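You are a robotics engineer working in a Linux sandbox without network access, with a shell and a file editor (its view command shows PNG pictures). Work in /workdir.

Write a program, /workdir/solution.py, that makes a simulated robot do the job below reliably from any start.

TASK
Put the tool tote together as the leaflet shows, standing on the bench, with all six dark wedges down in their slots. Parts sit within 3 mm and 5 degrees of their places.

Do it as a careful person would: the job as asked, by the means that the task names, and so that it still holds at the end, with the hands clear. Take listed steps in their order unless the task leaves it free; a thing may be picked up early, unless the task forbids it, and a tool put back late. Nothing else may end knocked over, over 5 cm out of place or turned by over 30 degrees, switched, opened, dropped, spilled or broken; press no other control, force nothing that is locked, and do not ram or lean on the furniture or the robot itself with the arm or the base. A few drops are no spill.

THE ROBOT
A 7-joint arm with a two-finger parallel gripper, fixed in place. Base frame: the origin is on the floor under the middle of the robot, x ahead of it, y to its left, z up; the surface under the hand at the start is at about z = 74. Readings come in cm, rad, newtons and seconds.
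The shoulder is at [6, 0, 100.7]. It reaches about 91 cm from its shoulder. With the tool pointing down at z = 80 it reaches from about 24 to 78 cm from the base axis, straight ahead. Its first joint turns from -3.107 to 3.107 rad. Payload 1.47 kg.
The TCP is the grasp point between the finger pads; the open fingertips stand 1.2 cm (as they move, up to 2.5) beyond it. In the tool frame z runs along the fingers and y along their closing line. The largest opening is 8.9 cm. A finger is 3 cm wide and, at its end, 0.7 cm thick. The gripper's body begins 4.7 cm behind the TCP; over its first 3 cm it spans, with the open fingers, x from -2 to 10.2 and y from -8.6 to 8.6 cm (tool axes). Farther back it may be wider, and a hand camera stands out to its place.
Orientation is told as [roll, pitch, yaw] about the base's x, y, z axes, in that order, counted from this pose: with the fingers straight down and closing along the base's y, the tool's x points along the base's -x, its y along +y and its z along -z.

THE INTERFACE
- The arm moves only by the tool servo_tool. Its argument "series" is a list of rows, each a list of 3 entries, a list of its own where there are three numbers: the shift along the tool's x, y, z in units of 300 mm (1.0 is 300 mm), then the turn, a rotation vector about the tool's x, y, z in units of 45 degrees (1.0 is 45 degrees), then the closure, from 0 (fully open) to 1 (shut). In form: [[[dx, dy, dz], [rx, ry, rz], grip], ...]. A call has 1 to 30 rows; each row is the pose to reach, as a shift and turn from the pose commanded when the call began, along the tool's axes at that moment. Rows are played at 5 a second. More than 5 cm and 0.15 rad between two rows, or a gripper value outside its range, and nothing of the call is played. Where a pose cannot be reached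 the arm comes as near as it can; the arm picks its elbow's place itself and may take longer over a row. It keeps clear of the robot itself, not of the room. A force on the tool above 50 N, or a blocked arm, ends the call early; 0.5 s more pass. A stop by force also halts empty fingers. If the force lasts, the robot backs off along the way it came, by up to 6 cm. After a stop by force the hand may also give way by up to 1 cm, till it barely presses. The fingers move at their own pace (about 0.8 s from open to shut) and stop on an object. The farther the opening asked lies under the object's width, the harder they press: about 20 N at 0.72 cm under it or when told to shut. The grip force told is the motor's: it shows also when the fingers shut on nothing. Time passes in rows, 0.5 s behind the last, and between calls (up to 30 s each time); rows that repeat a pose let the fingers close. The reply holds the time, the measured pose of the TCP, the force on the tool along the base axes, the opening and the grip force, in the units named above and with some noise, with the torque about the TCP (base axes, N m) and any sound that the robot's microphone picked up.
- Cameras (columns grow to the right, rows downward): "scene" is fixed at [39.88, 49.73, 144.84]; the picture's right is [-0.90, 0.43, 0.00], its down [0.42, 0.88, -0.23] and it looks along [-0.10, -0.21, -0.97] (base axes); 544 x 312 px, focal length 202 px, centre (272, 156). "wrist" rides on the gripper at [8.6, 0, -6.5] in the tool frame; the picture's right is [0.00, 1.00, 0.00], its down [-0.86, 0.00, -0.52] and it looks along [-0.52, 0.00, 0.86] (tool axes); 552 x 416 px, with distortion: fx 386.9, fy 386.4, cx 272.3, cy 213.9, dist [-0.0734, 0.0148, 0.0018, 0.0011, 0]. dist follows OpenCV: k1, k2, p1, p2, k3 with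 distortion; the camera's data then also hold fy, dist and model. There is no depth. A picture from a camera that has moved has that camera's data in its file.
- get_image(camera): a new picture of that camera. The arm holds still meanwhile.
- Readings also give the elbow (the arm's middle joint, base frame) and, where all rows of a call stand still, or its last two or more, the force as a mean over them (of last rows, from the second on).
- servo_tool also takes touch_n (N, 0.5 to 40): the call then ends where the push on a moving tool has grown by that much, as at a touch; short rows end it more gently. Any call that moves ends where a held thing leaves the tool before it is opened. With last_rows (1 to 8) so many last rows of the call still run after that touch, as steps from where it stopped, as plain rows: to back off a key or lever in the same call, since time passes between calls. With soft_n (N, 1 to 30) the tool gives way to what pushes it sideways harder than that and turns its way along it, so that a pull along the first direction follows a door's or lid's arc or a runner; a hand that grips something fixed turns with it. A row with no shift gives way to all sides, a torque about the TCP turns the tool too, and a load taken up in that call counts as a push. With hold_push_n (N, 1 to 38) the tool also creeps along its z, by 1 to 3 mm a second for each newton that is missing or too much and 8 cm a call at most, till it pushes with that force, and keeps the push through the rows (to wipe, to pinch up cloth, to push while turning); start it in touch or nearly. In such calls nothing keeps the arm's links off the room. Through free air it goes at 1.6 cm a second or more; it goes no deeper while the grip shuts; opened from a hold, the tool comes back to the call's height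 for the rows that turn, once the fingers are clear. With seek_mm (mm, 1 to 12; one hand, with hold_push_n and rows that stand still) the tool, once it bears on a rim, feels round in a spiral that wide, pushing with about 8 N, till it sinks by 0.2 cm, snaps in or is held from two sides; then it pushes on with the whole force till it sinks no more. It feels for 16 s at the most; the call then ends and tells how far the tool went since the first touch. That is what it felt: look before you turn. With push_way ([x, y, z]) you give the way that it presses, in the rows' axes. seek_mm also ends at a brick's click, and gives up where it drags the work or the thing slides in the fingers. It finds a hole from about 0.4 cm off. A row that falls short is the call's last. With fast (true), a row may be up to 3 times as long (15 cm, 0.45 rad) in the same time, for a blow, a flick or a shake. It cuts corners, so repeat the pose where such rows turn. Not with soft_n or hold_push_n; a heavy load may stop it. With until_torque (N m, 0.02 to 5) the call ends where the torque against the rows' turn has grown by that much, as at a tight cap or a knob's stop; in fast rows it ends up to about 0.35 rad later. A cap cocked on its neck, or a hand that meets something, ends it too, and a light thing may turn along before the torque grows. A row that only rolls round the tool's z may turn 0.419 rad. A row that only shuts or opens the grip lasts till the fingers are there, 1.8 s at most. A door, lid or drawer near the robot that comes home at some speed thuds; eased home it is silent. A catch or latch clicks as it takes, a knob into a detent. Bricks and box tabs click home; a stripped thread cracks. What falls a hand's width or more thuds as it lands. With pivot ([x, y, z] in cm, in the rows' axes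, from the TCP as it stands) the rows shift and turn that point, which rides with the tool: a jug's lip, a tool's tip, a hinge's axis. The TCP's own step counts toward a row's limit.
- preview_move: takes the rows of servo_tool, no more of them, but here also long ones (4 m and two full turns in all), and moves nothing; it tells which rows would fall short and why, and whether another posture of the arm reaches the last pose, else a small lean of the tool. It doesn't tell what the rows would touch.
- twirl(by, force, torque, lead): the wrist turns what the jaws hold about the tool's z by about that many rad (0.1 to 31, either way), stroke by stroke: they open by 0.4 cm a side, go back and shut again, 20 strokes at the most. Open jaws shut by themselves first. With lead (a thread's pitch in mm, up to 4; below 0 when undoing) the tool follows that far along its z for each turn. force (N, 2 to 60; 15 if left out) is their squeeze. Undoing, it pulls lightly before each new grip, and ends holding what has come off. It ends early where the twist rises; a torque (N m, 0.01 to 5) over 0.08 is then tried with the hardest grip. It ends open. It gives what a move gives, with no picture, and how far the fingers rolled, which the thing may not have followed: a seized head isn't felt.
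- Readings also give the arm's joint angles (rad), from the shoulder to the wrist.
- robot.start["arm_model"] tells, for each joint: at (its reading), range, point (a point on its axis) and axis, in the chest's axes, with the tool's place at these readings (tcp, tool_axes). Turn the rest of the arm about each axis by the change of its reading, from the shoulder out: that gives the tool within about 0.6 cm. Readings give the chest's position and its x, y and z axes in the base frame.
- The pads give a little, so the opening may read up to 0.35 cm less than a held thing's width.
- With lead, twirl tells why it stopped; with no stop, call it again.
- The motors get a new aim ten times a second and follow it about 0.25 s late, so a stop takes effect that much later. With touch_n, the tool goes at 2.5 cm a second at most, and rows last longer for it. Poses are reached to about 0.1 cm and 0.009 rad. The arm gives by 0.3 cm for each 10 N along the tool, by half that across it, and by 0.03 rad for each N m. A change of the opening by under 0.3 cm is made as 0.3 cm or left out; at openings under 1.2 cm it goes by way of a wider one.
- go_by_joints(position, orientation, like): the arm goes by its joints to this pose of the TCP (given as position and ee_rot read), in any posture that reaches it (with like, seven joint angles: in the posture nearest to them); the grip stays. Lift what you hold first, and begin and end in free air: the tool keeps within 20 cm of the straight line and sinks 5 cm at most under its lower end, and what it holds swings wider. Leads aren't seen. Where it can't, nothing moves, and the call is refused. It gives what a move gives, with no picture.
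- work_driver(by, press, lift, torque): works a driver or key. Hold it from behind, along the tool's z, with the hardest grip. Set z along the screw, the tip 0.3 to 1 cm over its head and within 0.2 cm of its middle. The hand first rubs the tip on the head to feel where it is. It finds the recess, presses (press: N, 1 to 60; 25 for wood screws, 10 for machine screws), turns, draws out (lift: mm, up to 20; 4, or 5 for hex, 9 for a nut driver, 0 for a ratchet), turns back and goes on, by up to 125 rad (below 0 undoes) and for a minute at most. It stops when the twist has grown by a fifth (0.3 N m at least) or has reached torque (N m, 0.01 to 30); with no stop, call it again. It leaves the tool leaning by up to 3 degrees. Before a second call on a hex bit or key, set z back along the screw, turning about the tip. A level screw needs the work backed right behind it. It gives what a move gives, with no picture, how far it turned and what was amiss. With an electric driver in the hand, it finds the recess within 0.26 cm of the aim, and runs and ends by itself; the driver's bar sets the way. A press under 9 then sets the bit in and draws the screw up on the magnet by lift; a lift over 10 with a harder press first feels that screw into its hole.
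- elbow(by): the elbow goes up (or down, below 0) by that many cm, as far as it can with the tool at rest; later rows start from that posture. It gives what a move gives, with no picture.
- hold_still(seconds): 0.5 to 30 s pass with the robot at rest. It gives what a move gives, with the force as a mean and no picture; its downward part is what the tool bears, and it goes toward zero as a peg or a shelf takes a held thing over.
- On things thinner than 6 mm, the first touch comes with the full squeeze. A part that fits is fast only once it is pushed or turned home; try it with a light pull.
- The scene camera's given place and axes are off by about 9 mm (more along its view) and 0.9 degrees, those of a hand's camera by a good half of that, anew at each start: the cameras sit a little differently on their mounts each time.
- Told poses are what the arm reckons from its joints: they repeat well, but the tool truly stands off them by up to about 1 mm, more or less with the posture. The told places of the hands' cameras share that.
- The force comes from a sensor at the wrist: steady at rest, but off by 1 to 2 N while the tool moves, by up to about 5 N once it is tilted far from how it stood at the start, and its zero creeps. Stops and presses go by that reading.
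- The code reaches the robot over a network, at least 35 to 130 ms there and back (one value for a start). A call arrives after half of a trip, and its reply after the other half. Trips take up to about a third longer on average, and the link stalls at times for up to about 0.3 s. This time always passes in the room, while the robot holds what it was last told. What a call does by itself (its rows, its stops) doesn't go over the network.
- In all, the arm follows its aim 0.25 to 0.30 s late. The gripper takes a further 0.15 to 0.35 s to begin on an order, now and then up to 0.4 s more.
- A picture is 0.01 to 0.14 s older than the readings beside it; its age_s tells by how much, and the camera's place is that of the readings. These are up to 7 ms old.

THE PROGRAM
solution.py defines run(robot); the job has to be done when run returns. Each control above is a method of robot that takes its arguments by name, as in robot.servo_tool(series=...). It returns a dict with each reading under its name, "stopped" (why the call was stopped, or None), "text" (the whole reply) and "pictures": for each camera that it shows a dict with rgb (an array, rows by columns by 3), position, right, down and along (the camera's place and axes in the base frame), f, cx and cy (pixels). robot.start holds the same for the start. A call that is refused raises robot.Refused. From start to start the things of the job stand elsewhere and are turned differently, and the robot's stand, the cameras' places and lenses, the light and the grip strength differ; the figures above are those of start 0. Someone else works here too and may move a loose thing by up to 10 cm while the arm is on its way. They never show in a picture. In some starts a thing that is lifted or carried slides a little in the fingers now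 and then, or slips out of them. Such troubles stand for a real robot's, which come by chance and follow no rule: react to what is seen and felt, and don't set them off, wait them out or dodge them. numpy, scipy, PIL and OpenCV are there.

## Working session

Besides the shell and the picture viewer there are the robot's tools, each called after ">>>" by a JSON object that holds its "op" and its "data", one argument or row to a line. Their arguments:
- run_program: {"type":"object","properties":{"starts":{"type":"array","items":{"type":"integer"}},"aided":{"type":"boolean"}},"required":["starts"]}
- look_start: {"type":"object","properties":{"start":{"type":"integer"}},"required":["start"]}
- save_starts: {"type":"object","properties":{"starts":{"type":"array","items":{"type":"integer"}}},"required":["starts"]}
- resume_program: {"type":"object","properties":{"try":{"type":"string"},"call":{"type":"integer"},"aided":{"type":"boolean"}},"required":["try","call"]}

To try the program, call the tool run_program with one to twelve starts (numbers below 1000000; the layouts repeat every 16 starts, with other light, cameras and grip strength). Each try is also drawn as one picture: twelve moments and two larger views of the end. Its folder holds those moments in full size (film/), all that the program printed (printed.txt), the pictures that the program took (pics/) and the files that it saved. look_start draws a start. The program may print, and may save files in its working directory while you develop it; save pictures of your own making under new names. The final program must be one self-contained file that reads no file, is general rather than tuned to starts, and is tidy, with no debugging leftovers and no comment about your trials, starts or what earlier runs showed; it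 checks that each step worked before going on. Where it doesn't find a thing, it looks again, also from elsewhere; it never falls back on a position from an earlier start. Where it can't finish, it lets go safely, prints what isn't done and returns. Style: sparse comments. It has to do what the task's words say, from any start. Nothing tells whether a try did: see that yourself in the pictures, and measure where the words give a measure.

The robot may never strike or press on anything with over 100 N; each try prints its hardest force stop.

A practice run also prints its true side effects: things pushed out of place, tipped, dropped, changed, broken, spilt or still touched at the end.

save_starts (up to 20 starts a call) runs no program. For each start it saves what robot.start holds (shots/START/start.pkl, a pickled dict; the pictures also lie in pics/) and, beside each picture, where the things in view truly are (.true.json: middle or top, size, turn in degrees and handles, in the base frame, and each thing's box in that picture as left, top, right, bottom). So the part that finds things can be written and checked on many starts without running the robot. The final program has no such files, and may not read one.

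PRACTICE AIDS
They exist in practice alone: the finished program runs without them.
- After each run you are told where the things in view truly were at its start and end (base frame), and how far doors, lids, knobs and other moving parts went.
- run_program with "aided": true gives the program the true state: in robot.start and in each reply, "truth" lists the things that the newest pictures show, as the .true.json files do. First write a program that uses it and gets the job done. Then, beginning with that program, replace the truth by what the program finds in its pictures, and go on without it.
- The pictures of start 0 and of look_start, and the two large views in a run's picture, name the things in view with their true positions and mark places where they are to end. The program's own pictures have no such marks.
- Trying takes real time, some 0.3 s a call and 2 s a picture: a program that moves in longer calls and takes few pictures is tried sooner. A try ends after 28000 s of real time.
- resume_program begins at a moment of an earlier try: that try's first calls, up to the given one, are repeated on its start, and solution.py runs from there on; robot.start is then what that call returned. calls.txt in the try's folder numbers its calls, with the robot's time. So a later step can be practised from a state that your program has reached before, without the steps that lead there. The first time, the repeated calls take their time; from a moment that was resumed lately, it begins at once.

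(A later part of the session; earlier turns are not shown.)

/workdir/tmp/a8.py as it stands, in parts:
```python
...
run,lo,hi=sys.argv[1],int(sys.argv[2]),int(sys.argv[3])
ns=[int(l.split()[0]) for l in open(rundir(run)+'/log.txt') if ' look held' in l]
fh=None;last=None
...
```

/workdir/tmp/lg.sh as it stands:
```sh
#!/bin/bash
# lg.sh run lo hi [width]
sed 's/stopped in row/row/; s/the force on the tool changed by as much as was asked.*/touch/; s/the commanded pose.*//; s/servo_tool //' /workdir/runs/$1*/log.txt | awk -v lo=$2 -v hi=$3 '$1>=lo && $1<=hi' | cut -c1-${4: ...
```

View /workdir/tmp/v.png

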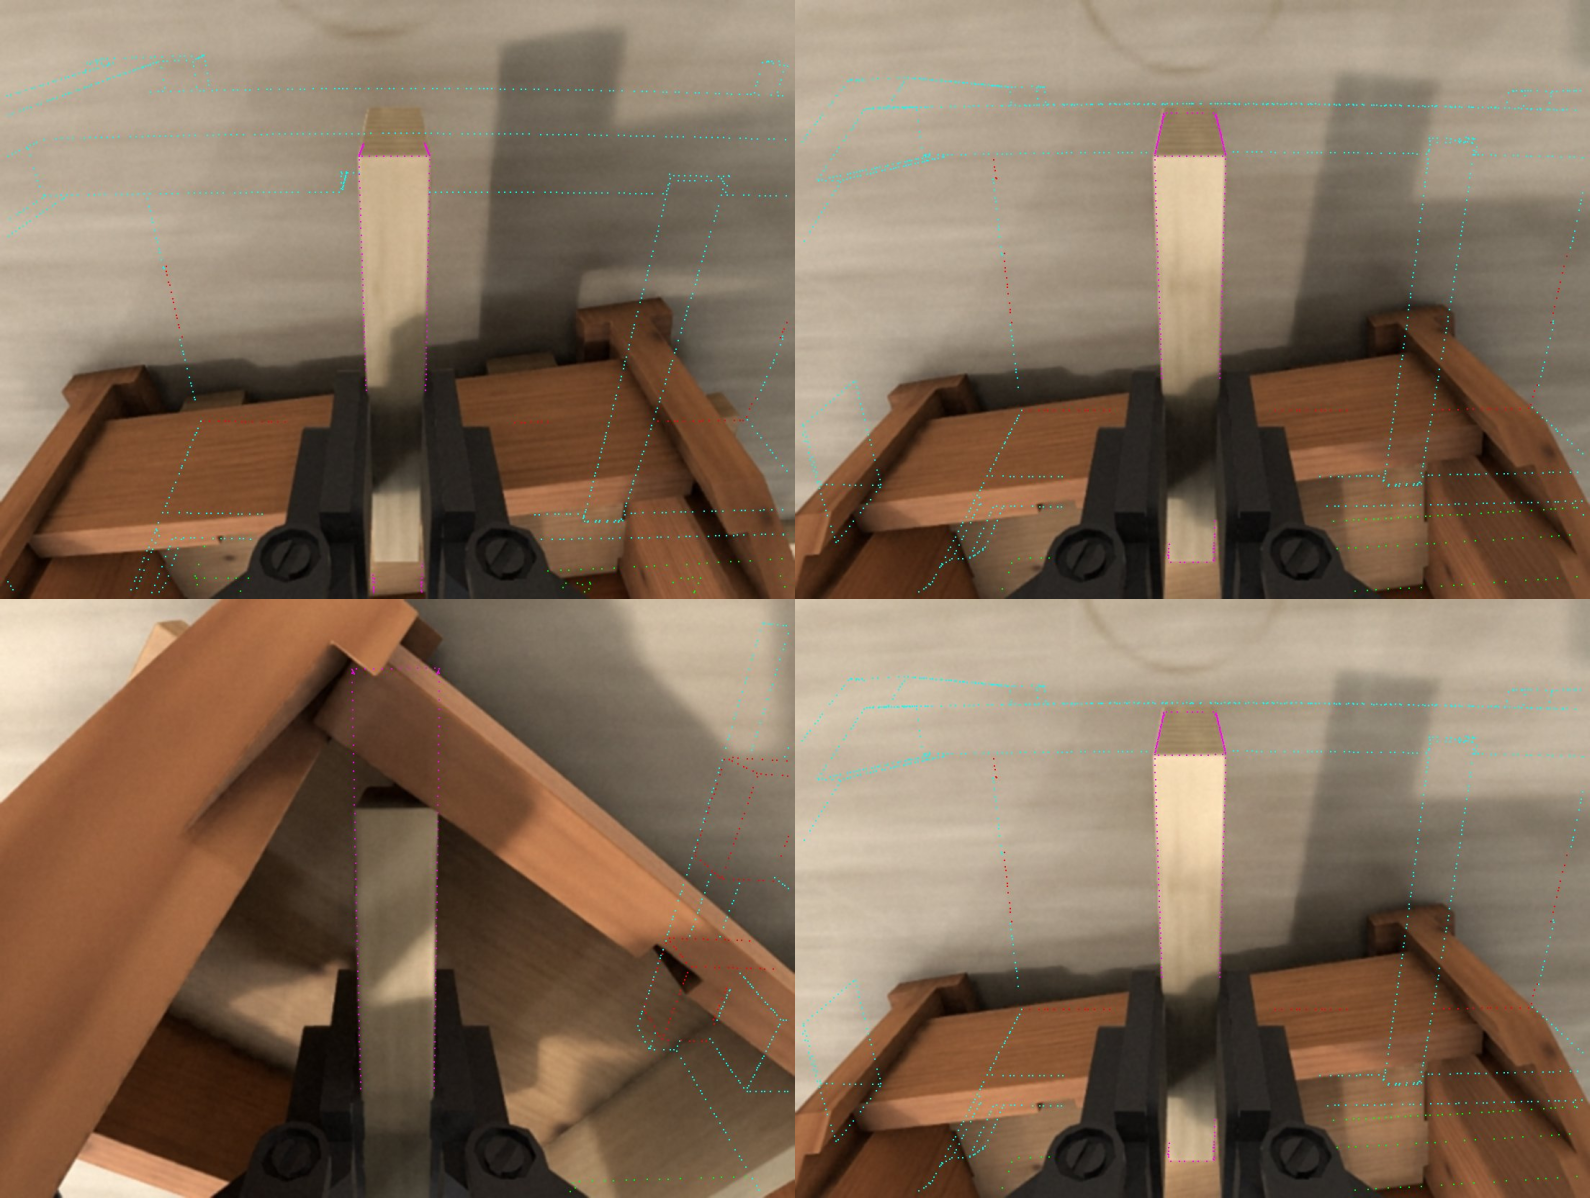

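```bash
cd /workdir && tmp/lg.sh 025_start212 395 770 230 | grep -v -E "opening|align" | sed 's/ tote \([0-9.]*\/[0-9]*\) \[.*\] *$/ T\1/; s/look held //; s/steps //' | awk '{$1=$1};1' | cut -c1-150 | head -120
```

```text
395 look T0.74/32
398 0.68/81 d[0.03, -0.02, -0.14] r[-0.001, 0.003, -0.0] T0.47/3
398 route low 56 2 top 14.3
403 0.86/82 d[0.01, -0.0, -0.43] r[-0.001, -0.049, -0.002] left 11.06 miss [[-2.4, -4.2, -5.1], [-2.2, -6.0, 5.2]] rot [0.002, 0.049, 0.009] T0.87/153
405 0.86/82 d[0.01, -0.0, -0.44] r[-0.001, -0.049, -0.002] left 10.48 miss [[-0.3, 0.5, -4.7], [-0.1, 0.3, 4.8]] rot [0.002, 0.046, 0.001] T0.87/152
407 0.86/82 d[0.02, -0.0, -0.44] r[-0.001, -0.049, -0.002] left 10.57 miss [[-1.8, -0.6, -4.9], [-1.6, 0.6, 4.9]] rot [-0.002, 0.047, -0.006] T0.87/15
409 0.86/82 d[0.02, -0.0, -0.44] r[-0.001, -0.049, -0.002] left 10.58 miss [[-2.1, -0.4, -4.9], [-1.8, -0.1, 5.0]] rot [-0.0, 0.048, -0.001] T0.91/152
411 0.86/82 d[0.01, -0.0, -0.44] r[-0.001, -0.049, -0.002] left 10.57 miss [[-1.9, 1.0, -5.1], [-1.6, 0.6, 5.2]] rot [0.003, 0.049, 0.002] T0.92/153
413 0.82/91 d[0.11, -0.0, -0.06] r[-0.0, -0.086, -0.001] left 10.16 miss [[-3.0, -0.0, -8.8], [-2.3, -0.2, 9.0]] rot [-0.0, 0.085, 0.001] T0.92/152
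415 0.82/91 d[0.11, -0.0, -0.06] r[-0.0, -0.086, -0.002] left 10.60 miss [[-1.4, -0.3, -5.1], [-1.1, -0.3, 5.2]] rot [-0.002, 0.05, 0.0] T0.92/152
425 creep True 9 of 0.85 F [-0.6, -0.7, -0.5, -0.6, -0.6, -0.5, -0.5, -0.6, -0.7, -0.7]
429 creep True 3 of 0.3 F [0.9, 1.2, 1.2, 1.6]
433 creep False 3 of 0.9 F [-0.2, 0.4, 1.0, 1.6]
434 0.84/91 d[0.1, 0.0, -0.07] r[-0.0, -0.085, 0.001] left 9.49 miss [[1.9, -1.4, -4.6], [2.1, 0.1, 4.7]] rot [-0.002, 0.045, -0.007] T0.92/146
434 withdraw
437 0.83/91 d[0.1, -0.0, -0.06] r[-0.0, -0.085, -0.0] left 10.46 miss [[-0.8, -0.6, -4.8], [-0.5, 0.2, 4.9]] rot [-0.001, 0.046, -0.004] T0.93/152
439 0.83/91 d[0.1, -0.0, -0.06] r[-0.0, -0.085, -0.001] left 10.61 miss [[-1.3, 1.3, -4.7], [-1.1, 0.7, 4.7]] rot [0.003, 0.045, 0.003] T0.92/152
441 0.83/91 d[0.1, -0.0, -0.06] r[-0.0, -0.085, -0.001] left 10.55 miss [[-1.5, -0.0, -4.6], [-1.3, -0.7, 4.7]] rot [0.001, 0.045, 0.003] T0.92/152
443 0.82/91 d[0.1, -0.0, -0.06] r[0.0, -0.085, -0.001] left 10.63 miss [[-0.8, -0.3, -4.7], [-0.6, 0.3, 4.8]] rot [0.001, 0.045, -0.003] T0.92/152
445 0.83/91 d[0.1, -0.0, -0.06] r[0.0, -0.085, -0.001] left 10.57 miss [[-1.2, -0.2, -5.2], [-0.9, -0.1, 5.3]] rot [-0.004, 0.051, -0.0] T0.92/151
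454 creep True 8 of 0.82 F [-0.5, -0.5, -0.4, -0.4, -0.4, -0.4, -0.4, -0.5, -0.5]
458 creep True 3 of 0.3 F [0.9, 0.9, 1.0, 1.0]
463 creep False 4 of 0.9 F [-0.6, -0.7, -0.4, 0.5, 1.2]
464 0.82/91 d[0.1, 0.0, -0.06] r[-0.0, -0.085, 0.0] left 9.44 miss [[2.1, -1.5, -5.3], [2.3, -1.0, 5.4]] rot [-0.003, 0.051, -0.003] T0.93/144
464 withdraw
467 0.79/91 d[0.09, -0.0, -0.06] r[-0.0, -0.085, -0.001] left 10.53 miss [[0.3, -0.5, -5.0], [0.5, 0.8, 5.0]] rot [0.0, 0.048, -0.006] T0.93/152
469 0.80/91 d[0.09, -0.0, -0.06] r[-0.0, -0.084, -0.001] left 10.62 miss [[-1.4, 1.8, -4.5], [-1.2, 1.0, 4.5]] rot [-0.001, 0.043, 0.004] T0.92/152
471 0.81/91 d[0.09, -0.0, -0.06] r[-0.0, -0.084, -0.002] left 10.59 miss [[-0.6, 0.7, -4.6], [-0.4, 1.1, 4.7]] rot [0.004, 0.045, -0.002] T0.93/153
473 0.80/91 d[0.09, -0.0, -0.06] r[-0.0, -0.084, -0.002] left 10.63 miss [[-1.5, 1.3, -4.8], [-1.3, 0.7, 4.8]] rot [0.001, 0.046, 0.003] T0.92/153
475 0.80/91 d[0.09, -0.0, -0.06] r[-0.0, -0.084, -0.002] left 10.58 miss [[-1.0, 1.2, -5.2], [-0.7, 1.1, 5.2]] rot [-0.003, 0.05, 0.0] T0.92/153
484 creep True 8 of 0.83 F [-0.5, -0.5, -0.5, -0.4, -0.4, -0.4, -0.4, -0.5, -0.2]
488 creep True 3 of 0.3 F [0.7, 0.8, 1.0, 1.0]
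493 creep False 4 of 0.9 F [-0.5, -0.4, -0.1, 0.5, 1.4]
494 0.81/90 d[0.09, 0.0, -0.07] r[-0.0, -0.085, 0.001] left 9.46 miss [[2.2, -0.5, -4.7], [2.4, 0.7, 4.8]] rot [-0.004, 0.045, -0.006] T0.92/146
494 withdraw
497 0.80/91 d[0.09, -0.0, -0.06] r[-0.0, -0.085, -0.001] left 10.52 miss [[0.6, -0.9, -4.6], [0.8, -0.4, 4.7]] rot [-0.0, 0.044, -0.003] T0.93/151
499 0.78/91 d[0.09, -0.0, -0.06] r[-0.0, -0.084, -0.002] left 10.56 miss [[-0.7, 0.3, -5.4], [-0.5, -0.3, 5.5]] rot [0.003, 0.052, 0.003] T0.93/151
501 0.79/91 d[0.09, -0.0, -0.07] r[-0.0, -0.084, -0.002] left 10.60 miss [[-0.9, 0.0, -5.0], [-0.6, 0.4, 5.1]] rot [-0.0, 0.048, -0.002] T0.93/152
503 0.79/91 d[0.09, -0.0, -0.07] r[-0.0, -0.084, -0.002] left 10.61 miss [[-0.4, 0.0, -5.0], [-0.1, -0.9, 5.1]] rot [-0.001, 0.048, 0.004] T0.93/152
505 0.78/91 d[0.09, -0.0, -0.06] r[-0.0, -0.084, -0.002] left 10.61 miss [[-0.8, -0.2, -5.0], [-0.5, 0.3, 5.1]] rot [0.003, 0.048, -0.003] T0.93/151
507 0.78/91 d[0.09, -0.0, -0.07] r[-0.0, -0.084, -0.002] left 10.65 miss [[-0.7, 0.1, -5.0], [-0.4, -0.1, 5.1]] rot [-0.004, 0.048, 0.001] T0.92/153
517 creep True 9 of 0.9 F [-0.7, -0.4, -0.3, -0.3, -0.4, -0.3, -0.5, -0.4, -0.3, -0.4]
521 creep True 3 of 0.3 F [0.6, 0.5, 0.7, 0.7]
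528 creep False 6 of 0.9 F [-0.3, -0.3, -0.2, -0.1, 0.1, 1.0, 1.4]
529 0.81/90 d[0.08, 0.0, -0.06] r[-0.0, -0.085, -0.0] left 9.19 miss [[3.0, -1.7, -4.4], [3.2, -0.6, 4.5]] rot [-0.005, 0.042, -0.005] T0.93/144
529 withdraw
532 0.80/90 d[0.08, -0.0, -0.07] r[-0.0, -0.084, -0.002] left 10.52 miss [[1.8, 0.3, -4.8], [2.0, 0.9, 4.9]] rot [0.003, 0.046, -0.003] T0.93/150
534 0.79/90 d[0.08, -0.0, -0.07] r[-0.0, -0.084, -0.002] left 10.68 miss [[0.4, -0.2, -4.6], [0.6, -0.2, 4.6]] rot [-0.004, 0.044, -0.0] T0.93/153
536 0.78/90 d[0.08, -0.0, -0.07] r[-0.0, -0.084, -0.002] left 10.59 miss [[0.9, 0.6, -4.7], [1.2, 0.9, 4.8]] rot [0.001, 0.046, -0.001] T0.92/153
538 0.76/90 d[0.08, -0.0, -0.07] r[-0.0, -0.084, -0.002] left 10.61 miss [[0.7, -0.3, -5.6], [1.1, 0.6, 5.7]] rot [0.001, 0.054, -0.004] T0.93/153
540 0.78/90 d[0.08, -0.0, -0.07] r[-0.0, -0.083, -0.002] left 10.60 miss [[0.3, 0.8, -5.4], [0.6, 0.1, 5.5]] rot [0.0, 0.052, 0.003] T0.93/152
542 0.79/90 d[0.08, -0.0, -0.07] r[-0.0, -0.084, -0.002] left 10.63 miss [[0.9, -0.8, -4.7], [1.1, -0.4, 4.7]] rot [-0.002, 0.045, -0.002] T0.93/153
544 0.79/90 d[0.08, -0.0, -0.07] r[-0.0, -0.083, -0.002] left 10.61 miss [[0.7, 0.3, -4.7], [0.9, 0.6, 4.8]] rot [-0.002, 0.045, -0.001] T0.92/154
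554 creep True 9 of 0.86 F [-0.4, -0.5, -0.4, -0.4, -0.4, -0.5, -0.5, -0.5, -0.4, -0.2]
558 creep True 3 of 0.3 F [0.4, 0.5, 0.5, 0.6]
564 creep False 5 of 0.9 F [-0.4, -0.3, -0.3, -0.2, 0.4, 1.4]
565 0.82/90 d[0.07, 0.0, -0.07] r[-0.0, -0.084, -0.0] left 9.32 miss [[4.1, -1.0, -4.8], [4.3, -0.3, 4.8]] rot [-0.001, 0.046, -0.003] T0.94/143
565 withdraw
568 0.79/90 d[0.07, -0.0, -0.06] r[-0.0, -0.084, -0.002] left 10.55 miss [[0.0, -0.2, -5.2], [0.3, 0.8, 5.3]] rot [0.003, 0.05, -0.005] T0.92/152
570 0.79/90 d[0.08, -0.0, -0.07] r[-0.0, -0.084, -0.002] left 10.61 miss [[-1.0, 0.5, -4.4], [-0.9, 0.0, 4.4]] rot [-0.003, 0.042, 0.003] T0.92/153
572 0.78/90 d[0.08, -0.0, -0.07] r[-0.0, -0.084, -0.002] left 10.63 miss [[-0.5, 0.8, -4.9], [-0.3, 0.2, 4.9]] rot [-0.001, 0.047, 0.003] T0.92/153
574 0.79/90 d[0.08, -0.0, -0.07] r[-0.0, -0.084, -0.002] left 10.63 miss [[-0.5, -0.6, -5.0], [-0.2, 0.4, 5.1]] rot [-0.002, 0.048, -0.004] T0.93/152
576 0.78/90 d[0.08, -0.0, -0.07] r[-0.0, -0.084, -0.002] left 10.62 miss [[-0.4, 0.2, -4.9], [-0.1, 0.5, 5.0]] rot [0.001, 0.048, -0.002] T0.93/151
578 0.78/90 d[0.08, -0.0, -0.07] r[-0.0, -0.083, -0.002] left 10.62 miss [[-0.5, 0.3, -4.7], [-0.3, -0.2, 4.7]] rot [-0.0, 0.045, 0.002] T0.92/148
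580 0.78/90 d[0.08, -0.0, -0.07] r[0.0, -0.083, -0.002] left 10.62 miss [[-0.6, 0.4, -4.7], [-0.4, 0.8, 4.7]] rot [0.001, 0.045, -0.002] T0.92/149
590 creep True 9 of 0.87 F [-0.6, -0.4, -0.5, -0.5, -0.4, -0.4, -0.4, -0.4, -0.4, -0.5]
594 creep True 3 of 0.3 F [0.4, 0.4, 0.4, 0.6]
601 creep False 6 of 0.9 F [-0.5, -0.5, -0.6, -0.4, -0.2, 1.0, 1.7]
602 0.82/90 d[0.06, 0.0, -0.07] r[0.0, -0.084, 0.0] left 9.25 miss [[3.0, -1.0, -4.7], [3.3, -0.0, 4.8]] rot [0.0, 0.046, -0.005] T0.94/140
602 withdraw
605 0.80/90 d[0.07, -0.0, -0.07] r[-0.0, -0.083, -0.002] left 10.57 miss [[1.7, 1.6, -4.9], [1.9, 1.5, 5.0]] rot [0.001, 0.048, 0.001] T0.93/146
607 0.80/90 d[0.06, -0.0, -0.07] r[0.0, -0.083, -0.002] left 10.60 miss [[0.9, 1.0, -4.5], [1.1, 1.8, 4.5]] rot [-0.0, 0.043, -0.003] T0.93/146
609 0.79/89 d[0.07, -0.0, -0.07] r[0.0, -0.083, -0.002] left 10.64 miss [[0.5, 1.8, -5.0], [0.8, 1.4, 5.0]] rot [-0.0, 0.048, 0.002] T0.93/148
611 0.81/90 d[0.06, -0.0, -0.07] r[-0.0, -0.083, -0.003] left 10.65 miss [[0.2, 0.8, -5.1], [0.4, 1.8, 5.2]] rot [0.0, 0.049, -0.005] T0.93/146
613 0.80/89 d[0.07, -0.0, -0.07] r[-0.0, -0.083, -0.003] left 10.62 miss [[0.9, 1.0, -4.5], [1.1, 1.8, 4.5]] rot [0.003, 0.043, -0.004] T0.93/146
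615 0.79/90 d[0.06, -0.0, -0.07] r[0.0, -0.083, -0.003] left 10.64 miss [[0.6, 1.3, -5.1], [0.8, 1.7, 5.2]] rot [-0.003, 0.049, -0.002] T0.93/148
617 0.79/89 d[0.07, -0.0, -0.07] r[0.0, -0.083, -0.003] left 10.67 miss [[0.7, 1.5, -4.6], [0.9, 1.4, 4.7]] rot [-0.0, 0.044, 0.001] T0.93/148
627 creep True 9 of 0.92 F [-0.5, -0.5, -0.4, -0.5, -0.4, -0.4, -0.4, -0.4, -0.4, -0.4]
631 creep True 3 of 0.3 F [0.3, 0.3, 0.3, 0.2]
636 creep False 4 of 0.9 F [-0.4, -0.4, -0.1, 0.3, 1.3]
637 0.82/90 d[0.06, 0.0, -0.07] r[-0.0, -0.084, -0.001] left 9.44 miss [[4.3, 0.4, -4.6], [4.6, 0.7, 4.6]] rot [0.001, 0.044, -0.002] T0.93/139
637 withdraw
638 TROUBLE the side does not enter
639 0.81/89 d[0.06, 0.0, -0.07] r[-0.0, -0.083, -0.002] left 10.79 miss [[4.1, 1.3, -5.2], [4.4, 1.1, 5.2]] rot [0.003, 0.05, 0.001] T0.93/147
639 set_down
639 route low 57 2 top 14.5
644 0.78/90 d[0.06, -0.0, -0.07] r[-0.0, -0.083, -0.003] left -0.12 miss [[178.6, 12.7, -0.2], [290.9, 198.1, 0.2]] rot [-0.001, 0.002, -1.09] T0.56/5
650 creep False 4 of 2.5 F [2.4, 1.6, 2.0, 2.6, 3.0]
653 look T0.74/83
653 == next side done 6 clock 1158.6 cpu 171
653 take side [27.5, 54.6, 76.7] G [-1.3, 0.0, 4.85] tilt 0.0 w 1.2 goal 0.0
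655 look T0.79/80
658 0.80/85 d[0.05, -0.02, -0.05] r[-0.0, -0.007, 0.002] T0.84/29
658 route low 52 2 top 13.6
663 0.83/92 d[0.1, -0.02, 0.17] r[0.0, -0.063, -0.001] left 10.62 miss [[-3.7, -4.3, -5.8], [-3.4, -1.6, 5.9]] rot [0.001, 0.056, -0.013] T0.93/148
665 0.79/92 d[0.1, -0.02, 0.17] r[0.0, -0.064, -0.0] left 10.45 miss [[-3.0, 0.1, -5.0], [-2.8, 1.0, 5.1]] rot [0.003, 0.048, -0.004] T0.93/148
667 0.84/92 d[0.11, -0.02, 0.17] r[0.0, -0.064, -0.0] left 10.61 miss [[-1.5, -1.6, -4.8], [-1.3, -1.2, 4.9]] rot [-0.005, 0.046, -0.002] T0.93/146
669 0.82/92 d[0.11, -0.02, 0.17] r[0.0, -0.064, -0.0] left 10.61 miss [[-0.8, -1.2, -4.3], [-0.7, -1.1, 4.4]] rot [0.003, 0.042, -0.001] T0.92/147
679 creep True 9 of 0.86 F [-0.5, -0.5, -0.4, -0.4, -0.4, -0.4, -0.4, -0.4, -0.5, -0.4]
683 creep True 3 of 0.3 F [0.4, 0.5, 0.6, 0.6]
691 creep False 7 of 0.9 F [-0.5, -0.6, -0.5, -0.5, -0.3, -0.3, 0.9, 1.5]
692 0.83/94 d[0.15, -0.01, 0.18] r[-0.001, -0.066, 0.002] left 9.11 miss [[3.3, -2.8, -5.0], [3.5, -2.3, 5.0]] rot [-0.004, 0.048, -0.002] T0.94/142
692 withdraw
695 0.81/94 d[0.15, -0.02, 0.18] r[-0.001, -0.066, 0.0] left 10.52 miss [[-2.5, -0.5, -4.6], [-2.3, 0.9, 4.7]] rot [-0.002, 0.044, -0.007] T0.93/149
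697 0.80/94 d[0.15, -0.02, 0.18] r[-0.002, -0.066, -0.0] left 10.55 miss [[-1.3, 0.1, -4.8], [-1.1, 1.1, 4.8]] rot [0.005, 0.046, -0.005] T0.93/147
699 0.80/94 d[0.15, -0.02, 0.18] r[-0.002, -0.066, -0.0] left 10.57 miss [[-2.3, 0.4, -5.2], [-2.0, 0.6, 5.3]] rot [0.005, 0.05, -0.001] T0.93/149
708 creep True 8 of 0.82 F [-0.5, -0.4, -0.3, -0.3, -0.3, -0.3, -0.3, -0.3, -0.4]
712 creep True 3 of 0.3 F [0.7, 0.7, 0.7, 0.7]
719 creep False 6 of 0.9 F [-0.3, -0.3, -0.2, 0.3, 0.7, 0.9, 1.6]
720 0.84/93 d[0.14, -0.01, 0.17] r[-0.001, -0.066, 0.001] left 9.28 miss [[2.1, -1.2, -4.5], [2.3, 0.3, 4.6]] rot [0.004, 0.044, -0.007] T0.94/147
720 withdraw
723 0.81/93 d[0.14, -0.02, 0.17] r[-0.001, -0.065, -0.0] left 10.50 miss [[-1.3, 2.1, -4.5], [-1.1, 2.8, 4.6]] rot [-0.001, 0.044, -0.003] T0.93/153
725 0.82/93 d[0.14, -0.02, 0.17] r[-0.002, -0.065, -0.0] left 10.64 miss [[-1.8, 2.0, -4.8], [-1.6, 1.6, 4.9]] rot [-0.001, 0.047, 0.002] T0.93/151
727 0.83/93 d[0.14, -0.02, 0.17] r[-0.001, -0.065, -0.001] left 10.62 miss [[-1.3, 2.3, -5.0], [-1.1, 3.0, 5.0]] rot [0.001, 0.048, -0.003] T0.92/151
729 0.81/93 d[0.14, -0.02, 0.17] r[-0.001, -0.065, -0.001] left 10.64 miss [[-1.5, 2.3, -4.9], [-1.3, 1.6, 5.0]] rot [-0.0, 0.047, 0.003] T0.93/151
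739 creep True 9 of 0.89 F [-0.2, -0.2, -0.0, 0.0, -0.0, -0.0, -0.3, -0.3, 0.2, 0.7]
743 creep True 3 of 0.3 F [0.9, 1.4, 1.3, 1.5]
753 creep True 9 of 0.9 F [0.6, 1.0, 1.6, 1.6, 2.0, 2.0, 2.0, 2.1, 1.8, 2.0]
755 0.85/89 d[0.05, -0.01, 0.02] r[-0.0, -0.041, -0.001] left 9.44 miss [[0.1, 0.6, 2.0], [0.1, 2.1, -2.0]] rot [0.005, -0.019, -0.007] T0.93/142
755 pass_ledge
```

```bash
cd /workdir; wc -l src/*.py; cat src/10_geom.py
```

```text
   261 src/10_geom.py
   394 src/20_vision.py
   183 src/30_arm.py
   247 src/40_bench.py
   260 src/45_lookout.py
   424 src/50_plan.py
   487 src/60_job.py
    74 src/x_base.py
  2330 total
"""Assembles the tool tote: ends, four wedges, sides, dividers, handle bar, two wedges.

Lengths are in cm and angles in rad. A pose is a 4x4 matrix in the base frame.
"""
import collections
import contextlib
import functools
import itertools

import cv2
import numpy as np
from scipy.sparse import coo_matrix, csgraph
from scipy.spatial import ConvexHull
from scipy.spatial.transform import Rotation

# ---------------------------------------------------------------- geometry

X, Y, Z = np.eye(3)


def pose(R=np.eye(3), t=(0, 0, 0)):
    T = np.eye(4)
    T[:3, :3], T[:3, 3] = R, t
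    return T


def shift(*t):
    return pose(t=t if len(t) == 3 else t[0])


def spin(w):
    return pose(cv2.Rodrigues(np.array(w, float))[0])


def spin_about(point, w):
    return shift(point) @ spin(w) @ shift(-np.asarray(point))


def inv(T):
    return pose(T[:3, :3].T, -T[:3, :3].T @ T[:3, 3])


def rigid(T):
    """The pose freed of rounding errors."""
    u, _, v = np.linalg.svd(T[:3, :3])
    return pose(u @ v, T[:3, 3])


def carry(T, points):
    return np.asarray(points) @ T[:3, :3].T + T[:3, 3]


def rotvec(T):
    return Rotation.from_matrix(T[:3, :3]).as_rotvec()


def norm(v):
    return np.linalg.norm(v, axis=-1)


def unit(v):
    return v / np.maximum(norm(v), 1e-9)[..., None]


def wrap(angle):
    return (angle + np.pi) % (2 * np.pi) - np.pi


def heading(v):
    return np.arctan2(v[1], v[0])


def blend(A, B, k):
    D = inv(A) @ B
    return A @ shift(D[:3, 3] * k) @ spin(rotvec(D) * k)


def line(A, B, step=1.0, turn=0.1):
    """Poses from A (left out) to B."""
    D = inv(A) @ B
    n = int(max(norm(D[:3, 3]) / step, norm(rotvec(D)) / turn, 1) + 0.999)
    return [blend(A, B, k / n) for k in range(1, n + 1)]


def box(x0, x1, y0, y1, z0, z1, z1_far=None):
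    z2 = z1 if z1_far is None else z1_far
    return np.array([[x0, y0, z0], [x1, y0, z0], [x1, y1, z0], [x0, y1, z0],
                     [x0, y0, z1], [x1, y0, z1], [x1, y1, z2], [x0, y1, z2]], float)


def mirrored(blocks, axis):
    return blocks + [b * (1 - 2 * axis) for b in blocks]


def planes(blocks):
    a, b, c = (blocks[:, i] for i in ([0, 4, 0, 1, 2, 3], [1, 5, 1, 2, 3, 0], [2, 6, 5, 6, 7, 4]))
    normals = unit(np.cross(b - a, c - a))
    normals *= np.sign(((a - blocks.mean(1)[:, None]) * normals).sum(2))[..., None]
    return normals, (normals * a).sum(2)


def hidden(normals, offsets, points, eye):
    """Which points have one of these convex blocks between themselves and the eye."""
    flat = normals.reshape(-1, 3).T
    rate = ((eye - points) @ flat).reshape(len(points), -1, 6)
    rate[np.abs(rate) < 1e-9] = 1e-9
    t = (offsets - (points @ flat).reshape(rate.shape)) / rate
    return (np.where(rate < 0, t, 0).max(2).clip(0) < np.where(rate > 0, t, 1).min(2).clip(None, 1)).any(1)


def skin_of(blocks, spacing):
    points = []
    for b in blocks:
        counts = [int(norm(b[i] - b[0]) / spacing) + 2 for i in (1, 3, 4)]
        u, v, w = (g.reshape(-1, 1) for g in np.meshgrid(*(np.linspace(0, 1, n) for n in counts)))
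        low, high = ((b[k] * (1 - u) + b[k + 1] * u) * (1 - v) + (b[k + 3] * (1 - u) + b[k + 2] * u) * v for k in (0, 4))
        points.append((low * (1 - w) + high * w)[(np.c_[u, v, w] % 1 == 0).any(1)])
    points = np.concatenate(points)
    return points[np.unique((points * 4).round(), axis=0, return_index=True)[1]]


def underside(points, cell=1.0):
    """The lowest of these points over each cell of the ground."""
    points = points[np.argsort(points[:, 2])]
    return points[np.unique((points[:, :2] / cell).round(), axis=0, return_index=True)[1]]


class Solid:
    """A body made of convex blocks."""

    def __init__(self, blocks):
        self.blocks = np.array(blocks)
        self.normals, self.offsets = planes(self.blocks)
        self.skin = self.blocks.reshape(-1, 3)
        self.hull = self.skin[ConvexHull(self.skin).vertices]
        self.low, self.high = self.skin.min(0), self.skin.max(0)
        self.middle, self.radius = (self.low + self.high) / 2, norm(self.high - self.low) / 2

    def distance(self, points):
        heights = (points @ self.normals.reshape(-1, 3).T).reshape(*points.shape[:-1], *self.offsets.shape)
        return (heights - self.offsets).max(-1).min(-1)

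    def inside(self, points):
        return self.distance(points) < 1e-6

    def gap(self, other, T, most=4.0):
        """How far it is to another solid that stands at T in this one's frame."""
        if norm(carry(T, other.middle) - self.middle) > self.radius + other.radius + most:
            return most
        for solid, points in ((self, carry(T, other.skin)), (other, carry(inv(T), self.skin))):
            points = points[((points > solid.low - most) & (points < solid.high + most)).all(1)]
            if len(points) and most > 0:
                most = min(most, solid.distance(points).min())
        return most


class Shape(Solid):
    """A kind of thing, with points along its edges and over its skin.

    twins are the half turns that leave it the same, rests the ways it can lie on a bench.
    """

    def __init__(self, name, tone, blocks, twins=(), rests=(), spacing=0.12):
        super().__init__(blocks)
        self.name, self.tone = name, tone
        self.twins = [np.eye(4)] + [spin_about(self.middle, np.pi * axis) for axis in twins]
        self.rests = [self.set_down(spin(w)) for w in [(0, 0, 0), *rests]]
        self.trace_edges(spacing)
        self.skin = skin_of(self.blocks, 1.2 if self.radius > 20 else 0.8)

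    def set_down(self, T):
        x, y, _ = carry(T, self.middle)
        return shift(-x, -y, -carry(T, self.hull)[:, 2].min()) @ T

    def trace_edges(self, spacing):
        angles = (np.arange(24) + 0.37) * np.pi / 12
        pairs = [(i, (i + 1) % 4) for i in range(4)]
        pairs += [(i + 4, j + 4) for i, j in pairs] + [(i, i + 4) for i in range(4)]
        rows = []
        for block, (i, j) in itertools.product(self.blocks, pairs):
            length = norm(block[j] - block[i])
            if length < 0.2:
                continue
            n = max(1, int(length / spacing))
            along = (block[j] - block[i]) / length
            points = block[i] + np.outer((np.arange(n) + 0.5) / n * length, along)
            u = unit(np.cross(along, [0.3, 0.5, 0.8]))
            ring = np.outer(np.cos(angles), u) + np.outer(np.sin(angles), np.cross(along, u))
            for point, solid in zip(points, self.inside(points[:, None] + 0.01 * ring)):
                if solid.sum() not in (0, 12, 24):
                    rows.append([*point, *along, *unit(ring[~solid].mean(0)), np.cos(solid.mean() * np.pi)])
        rows = np.array(rows)
        keys = np.c_[rows[:, :3] * 1.3 / spacing, np.abs(rows[:, 3:6]) * 5].round()
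        rows = rows[np.sort(np.unique(keys, axis=0, return_index=True)[1])]
        self.edges, self.along, self.outward, self.sharpness = rows[:, :3], rows[:, 3:6], rows[:, 6:9], rows[:, 9]
        self.range = 11 / ((np.arange(len(rows)) * 0.618) % 1 + 0.01)  # from afar fewer points will do


def slotted_tip(x0, y, half, z0, z1):
    near, far, slot = 11.445, 12.725, 0.64
    return [box(x0, near, y - half, y + half, z0, z1), box(far, 14, y - half, y + half, z0, z1),
            box(near, far, y - half, y - slot, z0, z1), box(near, far, y + slot, y + half, z0, z1)]


def end_blocks():
    def roof(y):
        return 16.4 - (y - 2.6) * 7.2 / 4.3

    return [box(-1.7, 1.7, -6.9, 6.9, 0, 1.2), box(-0.7, 0.7, -6.9, 6.9, 1.2, 2.56),
            box(-0.7, 0.7, -1.26, 1.26, 2.56, 4.04), box(-0.7, 0.7, -2.6, 2.6, 4.04, 13.36),
            box(-0.7, 0.7, -2.6, 2.6, 15.04, 16.4), box(-0.7, -0.65, -1.24, 1.24, 13.36, 15.04),
            *mirrored([box(-0.7, 0.7, 1.24, 2.6, 13.36, 15.04), box(-0.7, 0.7, 3.94, 4.96, 2.56, 4.04),
                       box(-0.7, 0.7, 2.6, 4.96, 4.04, 16.4, roof(4.96)),
                       box(-0.7, 0.2, 4.96, 6.24, 2.56, roof(4.96), roof(6.24)),
                       box(-0.7, 0.7, 6.24, 6.9, 2.56, roof(6.24), 9.2)], Y)]


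def wedge_blocks():
    tip = np.r_[box(-0.4, 0.4, -0.4, 0.4, 0, 1)[:4], box(-0.585, 0.585, -0.585, 0.585, 0, 0.6)[4:]]
    return [box(-0.6, 0.6, -1.2, 1.2, 2.2, 4.2), box(-0.585, 0.585, -0.585, 0.585, 0.6, 2.2), tip]


def stand_blocks():
    cuts = [-16.2] + [(i - 2.5) * 5.6 + d for i in range(6) for d in (-0.67, 0.67)] + [16.2]
    return mirrored([box(-16.2, 16.2, 0.67, 1.8, 0, 2.8)], Y) + [
        box(a, b, -0.67, 0.67, 0, 2.8) for a, b in zip(cuts[::2], cuts[1::2])]


QUARTER = np.pi / 2
BOTTOM = Shape('bottom', 'beech', [box(-10, 10, -4.95, 4.95, 2.6, 4)] + mirrored(
    [box(5.2, 8, -4.95, 4.95, 0, 2.6)] + mirrored(slotted_tip(10, 2.6, 1.3, 2.6, 4), Y), X), [Z])
END = Shape('end', 'cherry', end_blocks(), [], [X * QUARTER, -X * QUARTER, Y * 1.637, Y * -1.637])
SIDE = Shape('side', 'cherry', [box(-10.45, 10.45, -0.6, 0.2, 0, 5.4), box(-2.76, 2.76, 0.2, 0.6, 0, 5.4)]
             + mirrored([box(4.04, 10.45, 0.2, 0.6, 0, 5.4)], X), [Y], [X * QUARTER, -X * QUARTER, Y * QUARTER])
DIVIDER = Shape('divider', 'pine', [box(-5.35, 5.35, -0.6, 0.6, 0, 4)], [X, Y, Z], [X * QUARTER, Y * QUARTER])
HANDLE = Shape('handle bar', 'pine', mirrored(slotted_tip(0, 0, 1.2, 0, 1.6), X), [X, Y, Z],
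               [X * QUARTER, Y * QUARTER])
WEDGE = Shape('wedge', 'walnut', wedge_blocks(), [Z], [Y * QUARTER, X * QUARTER, X * 1.222, X * np.pi], 0.08)
STAND = Shape('key stand', 'deal', stand_blocks(), [Z], spacing=0.2)
LEAFLET = Shape('leaflet', 'paper', [np.r_[box(-21, 21, -9.75, 9.65, 0, 1)[:4], box(-21, 21, 5.4, 5.6, 0, 26.3)[4:]]],
                spacing=0.4)


class Thing:
    def __init__(self, shape, T):
        self.shape, self.T = shape, T
        self.seat = None
        self.lost = False

    @property
    def middle(self):
        return carry(self.T, self.shape.middle)

    @property
    def corners(self):
        return carry(self.T, self.shape.hull)

    @property
    def skin(self):
        return carry(self.T, self.shape.skin)
```

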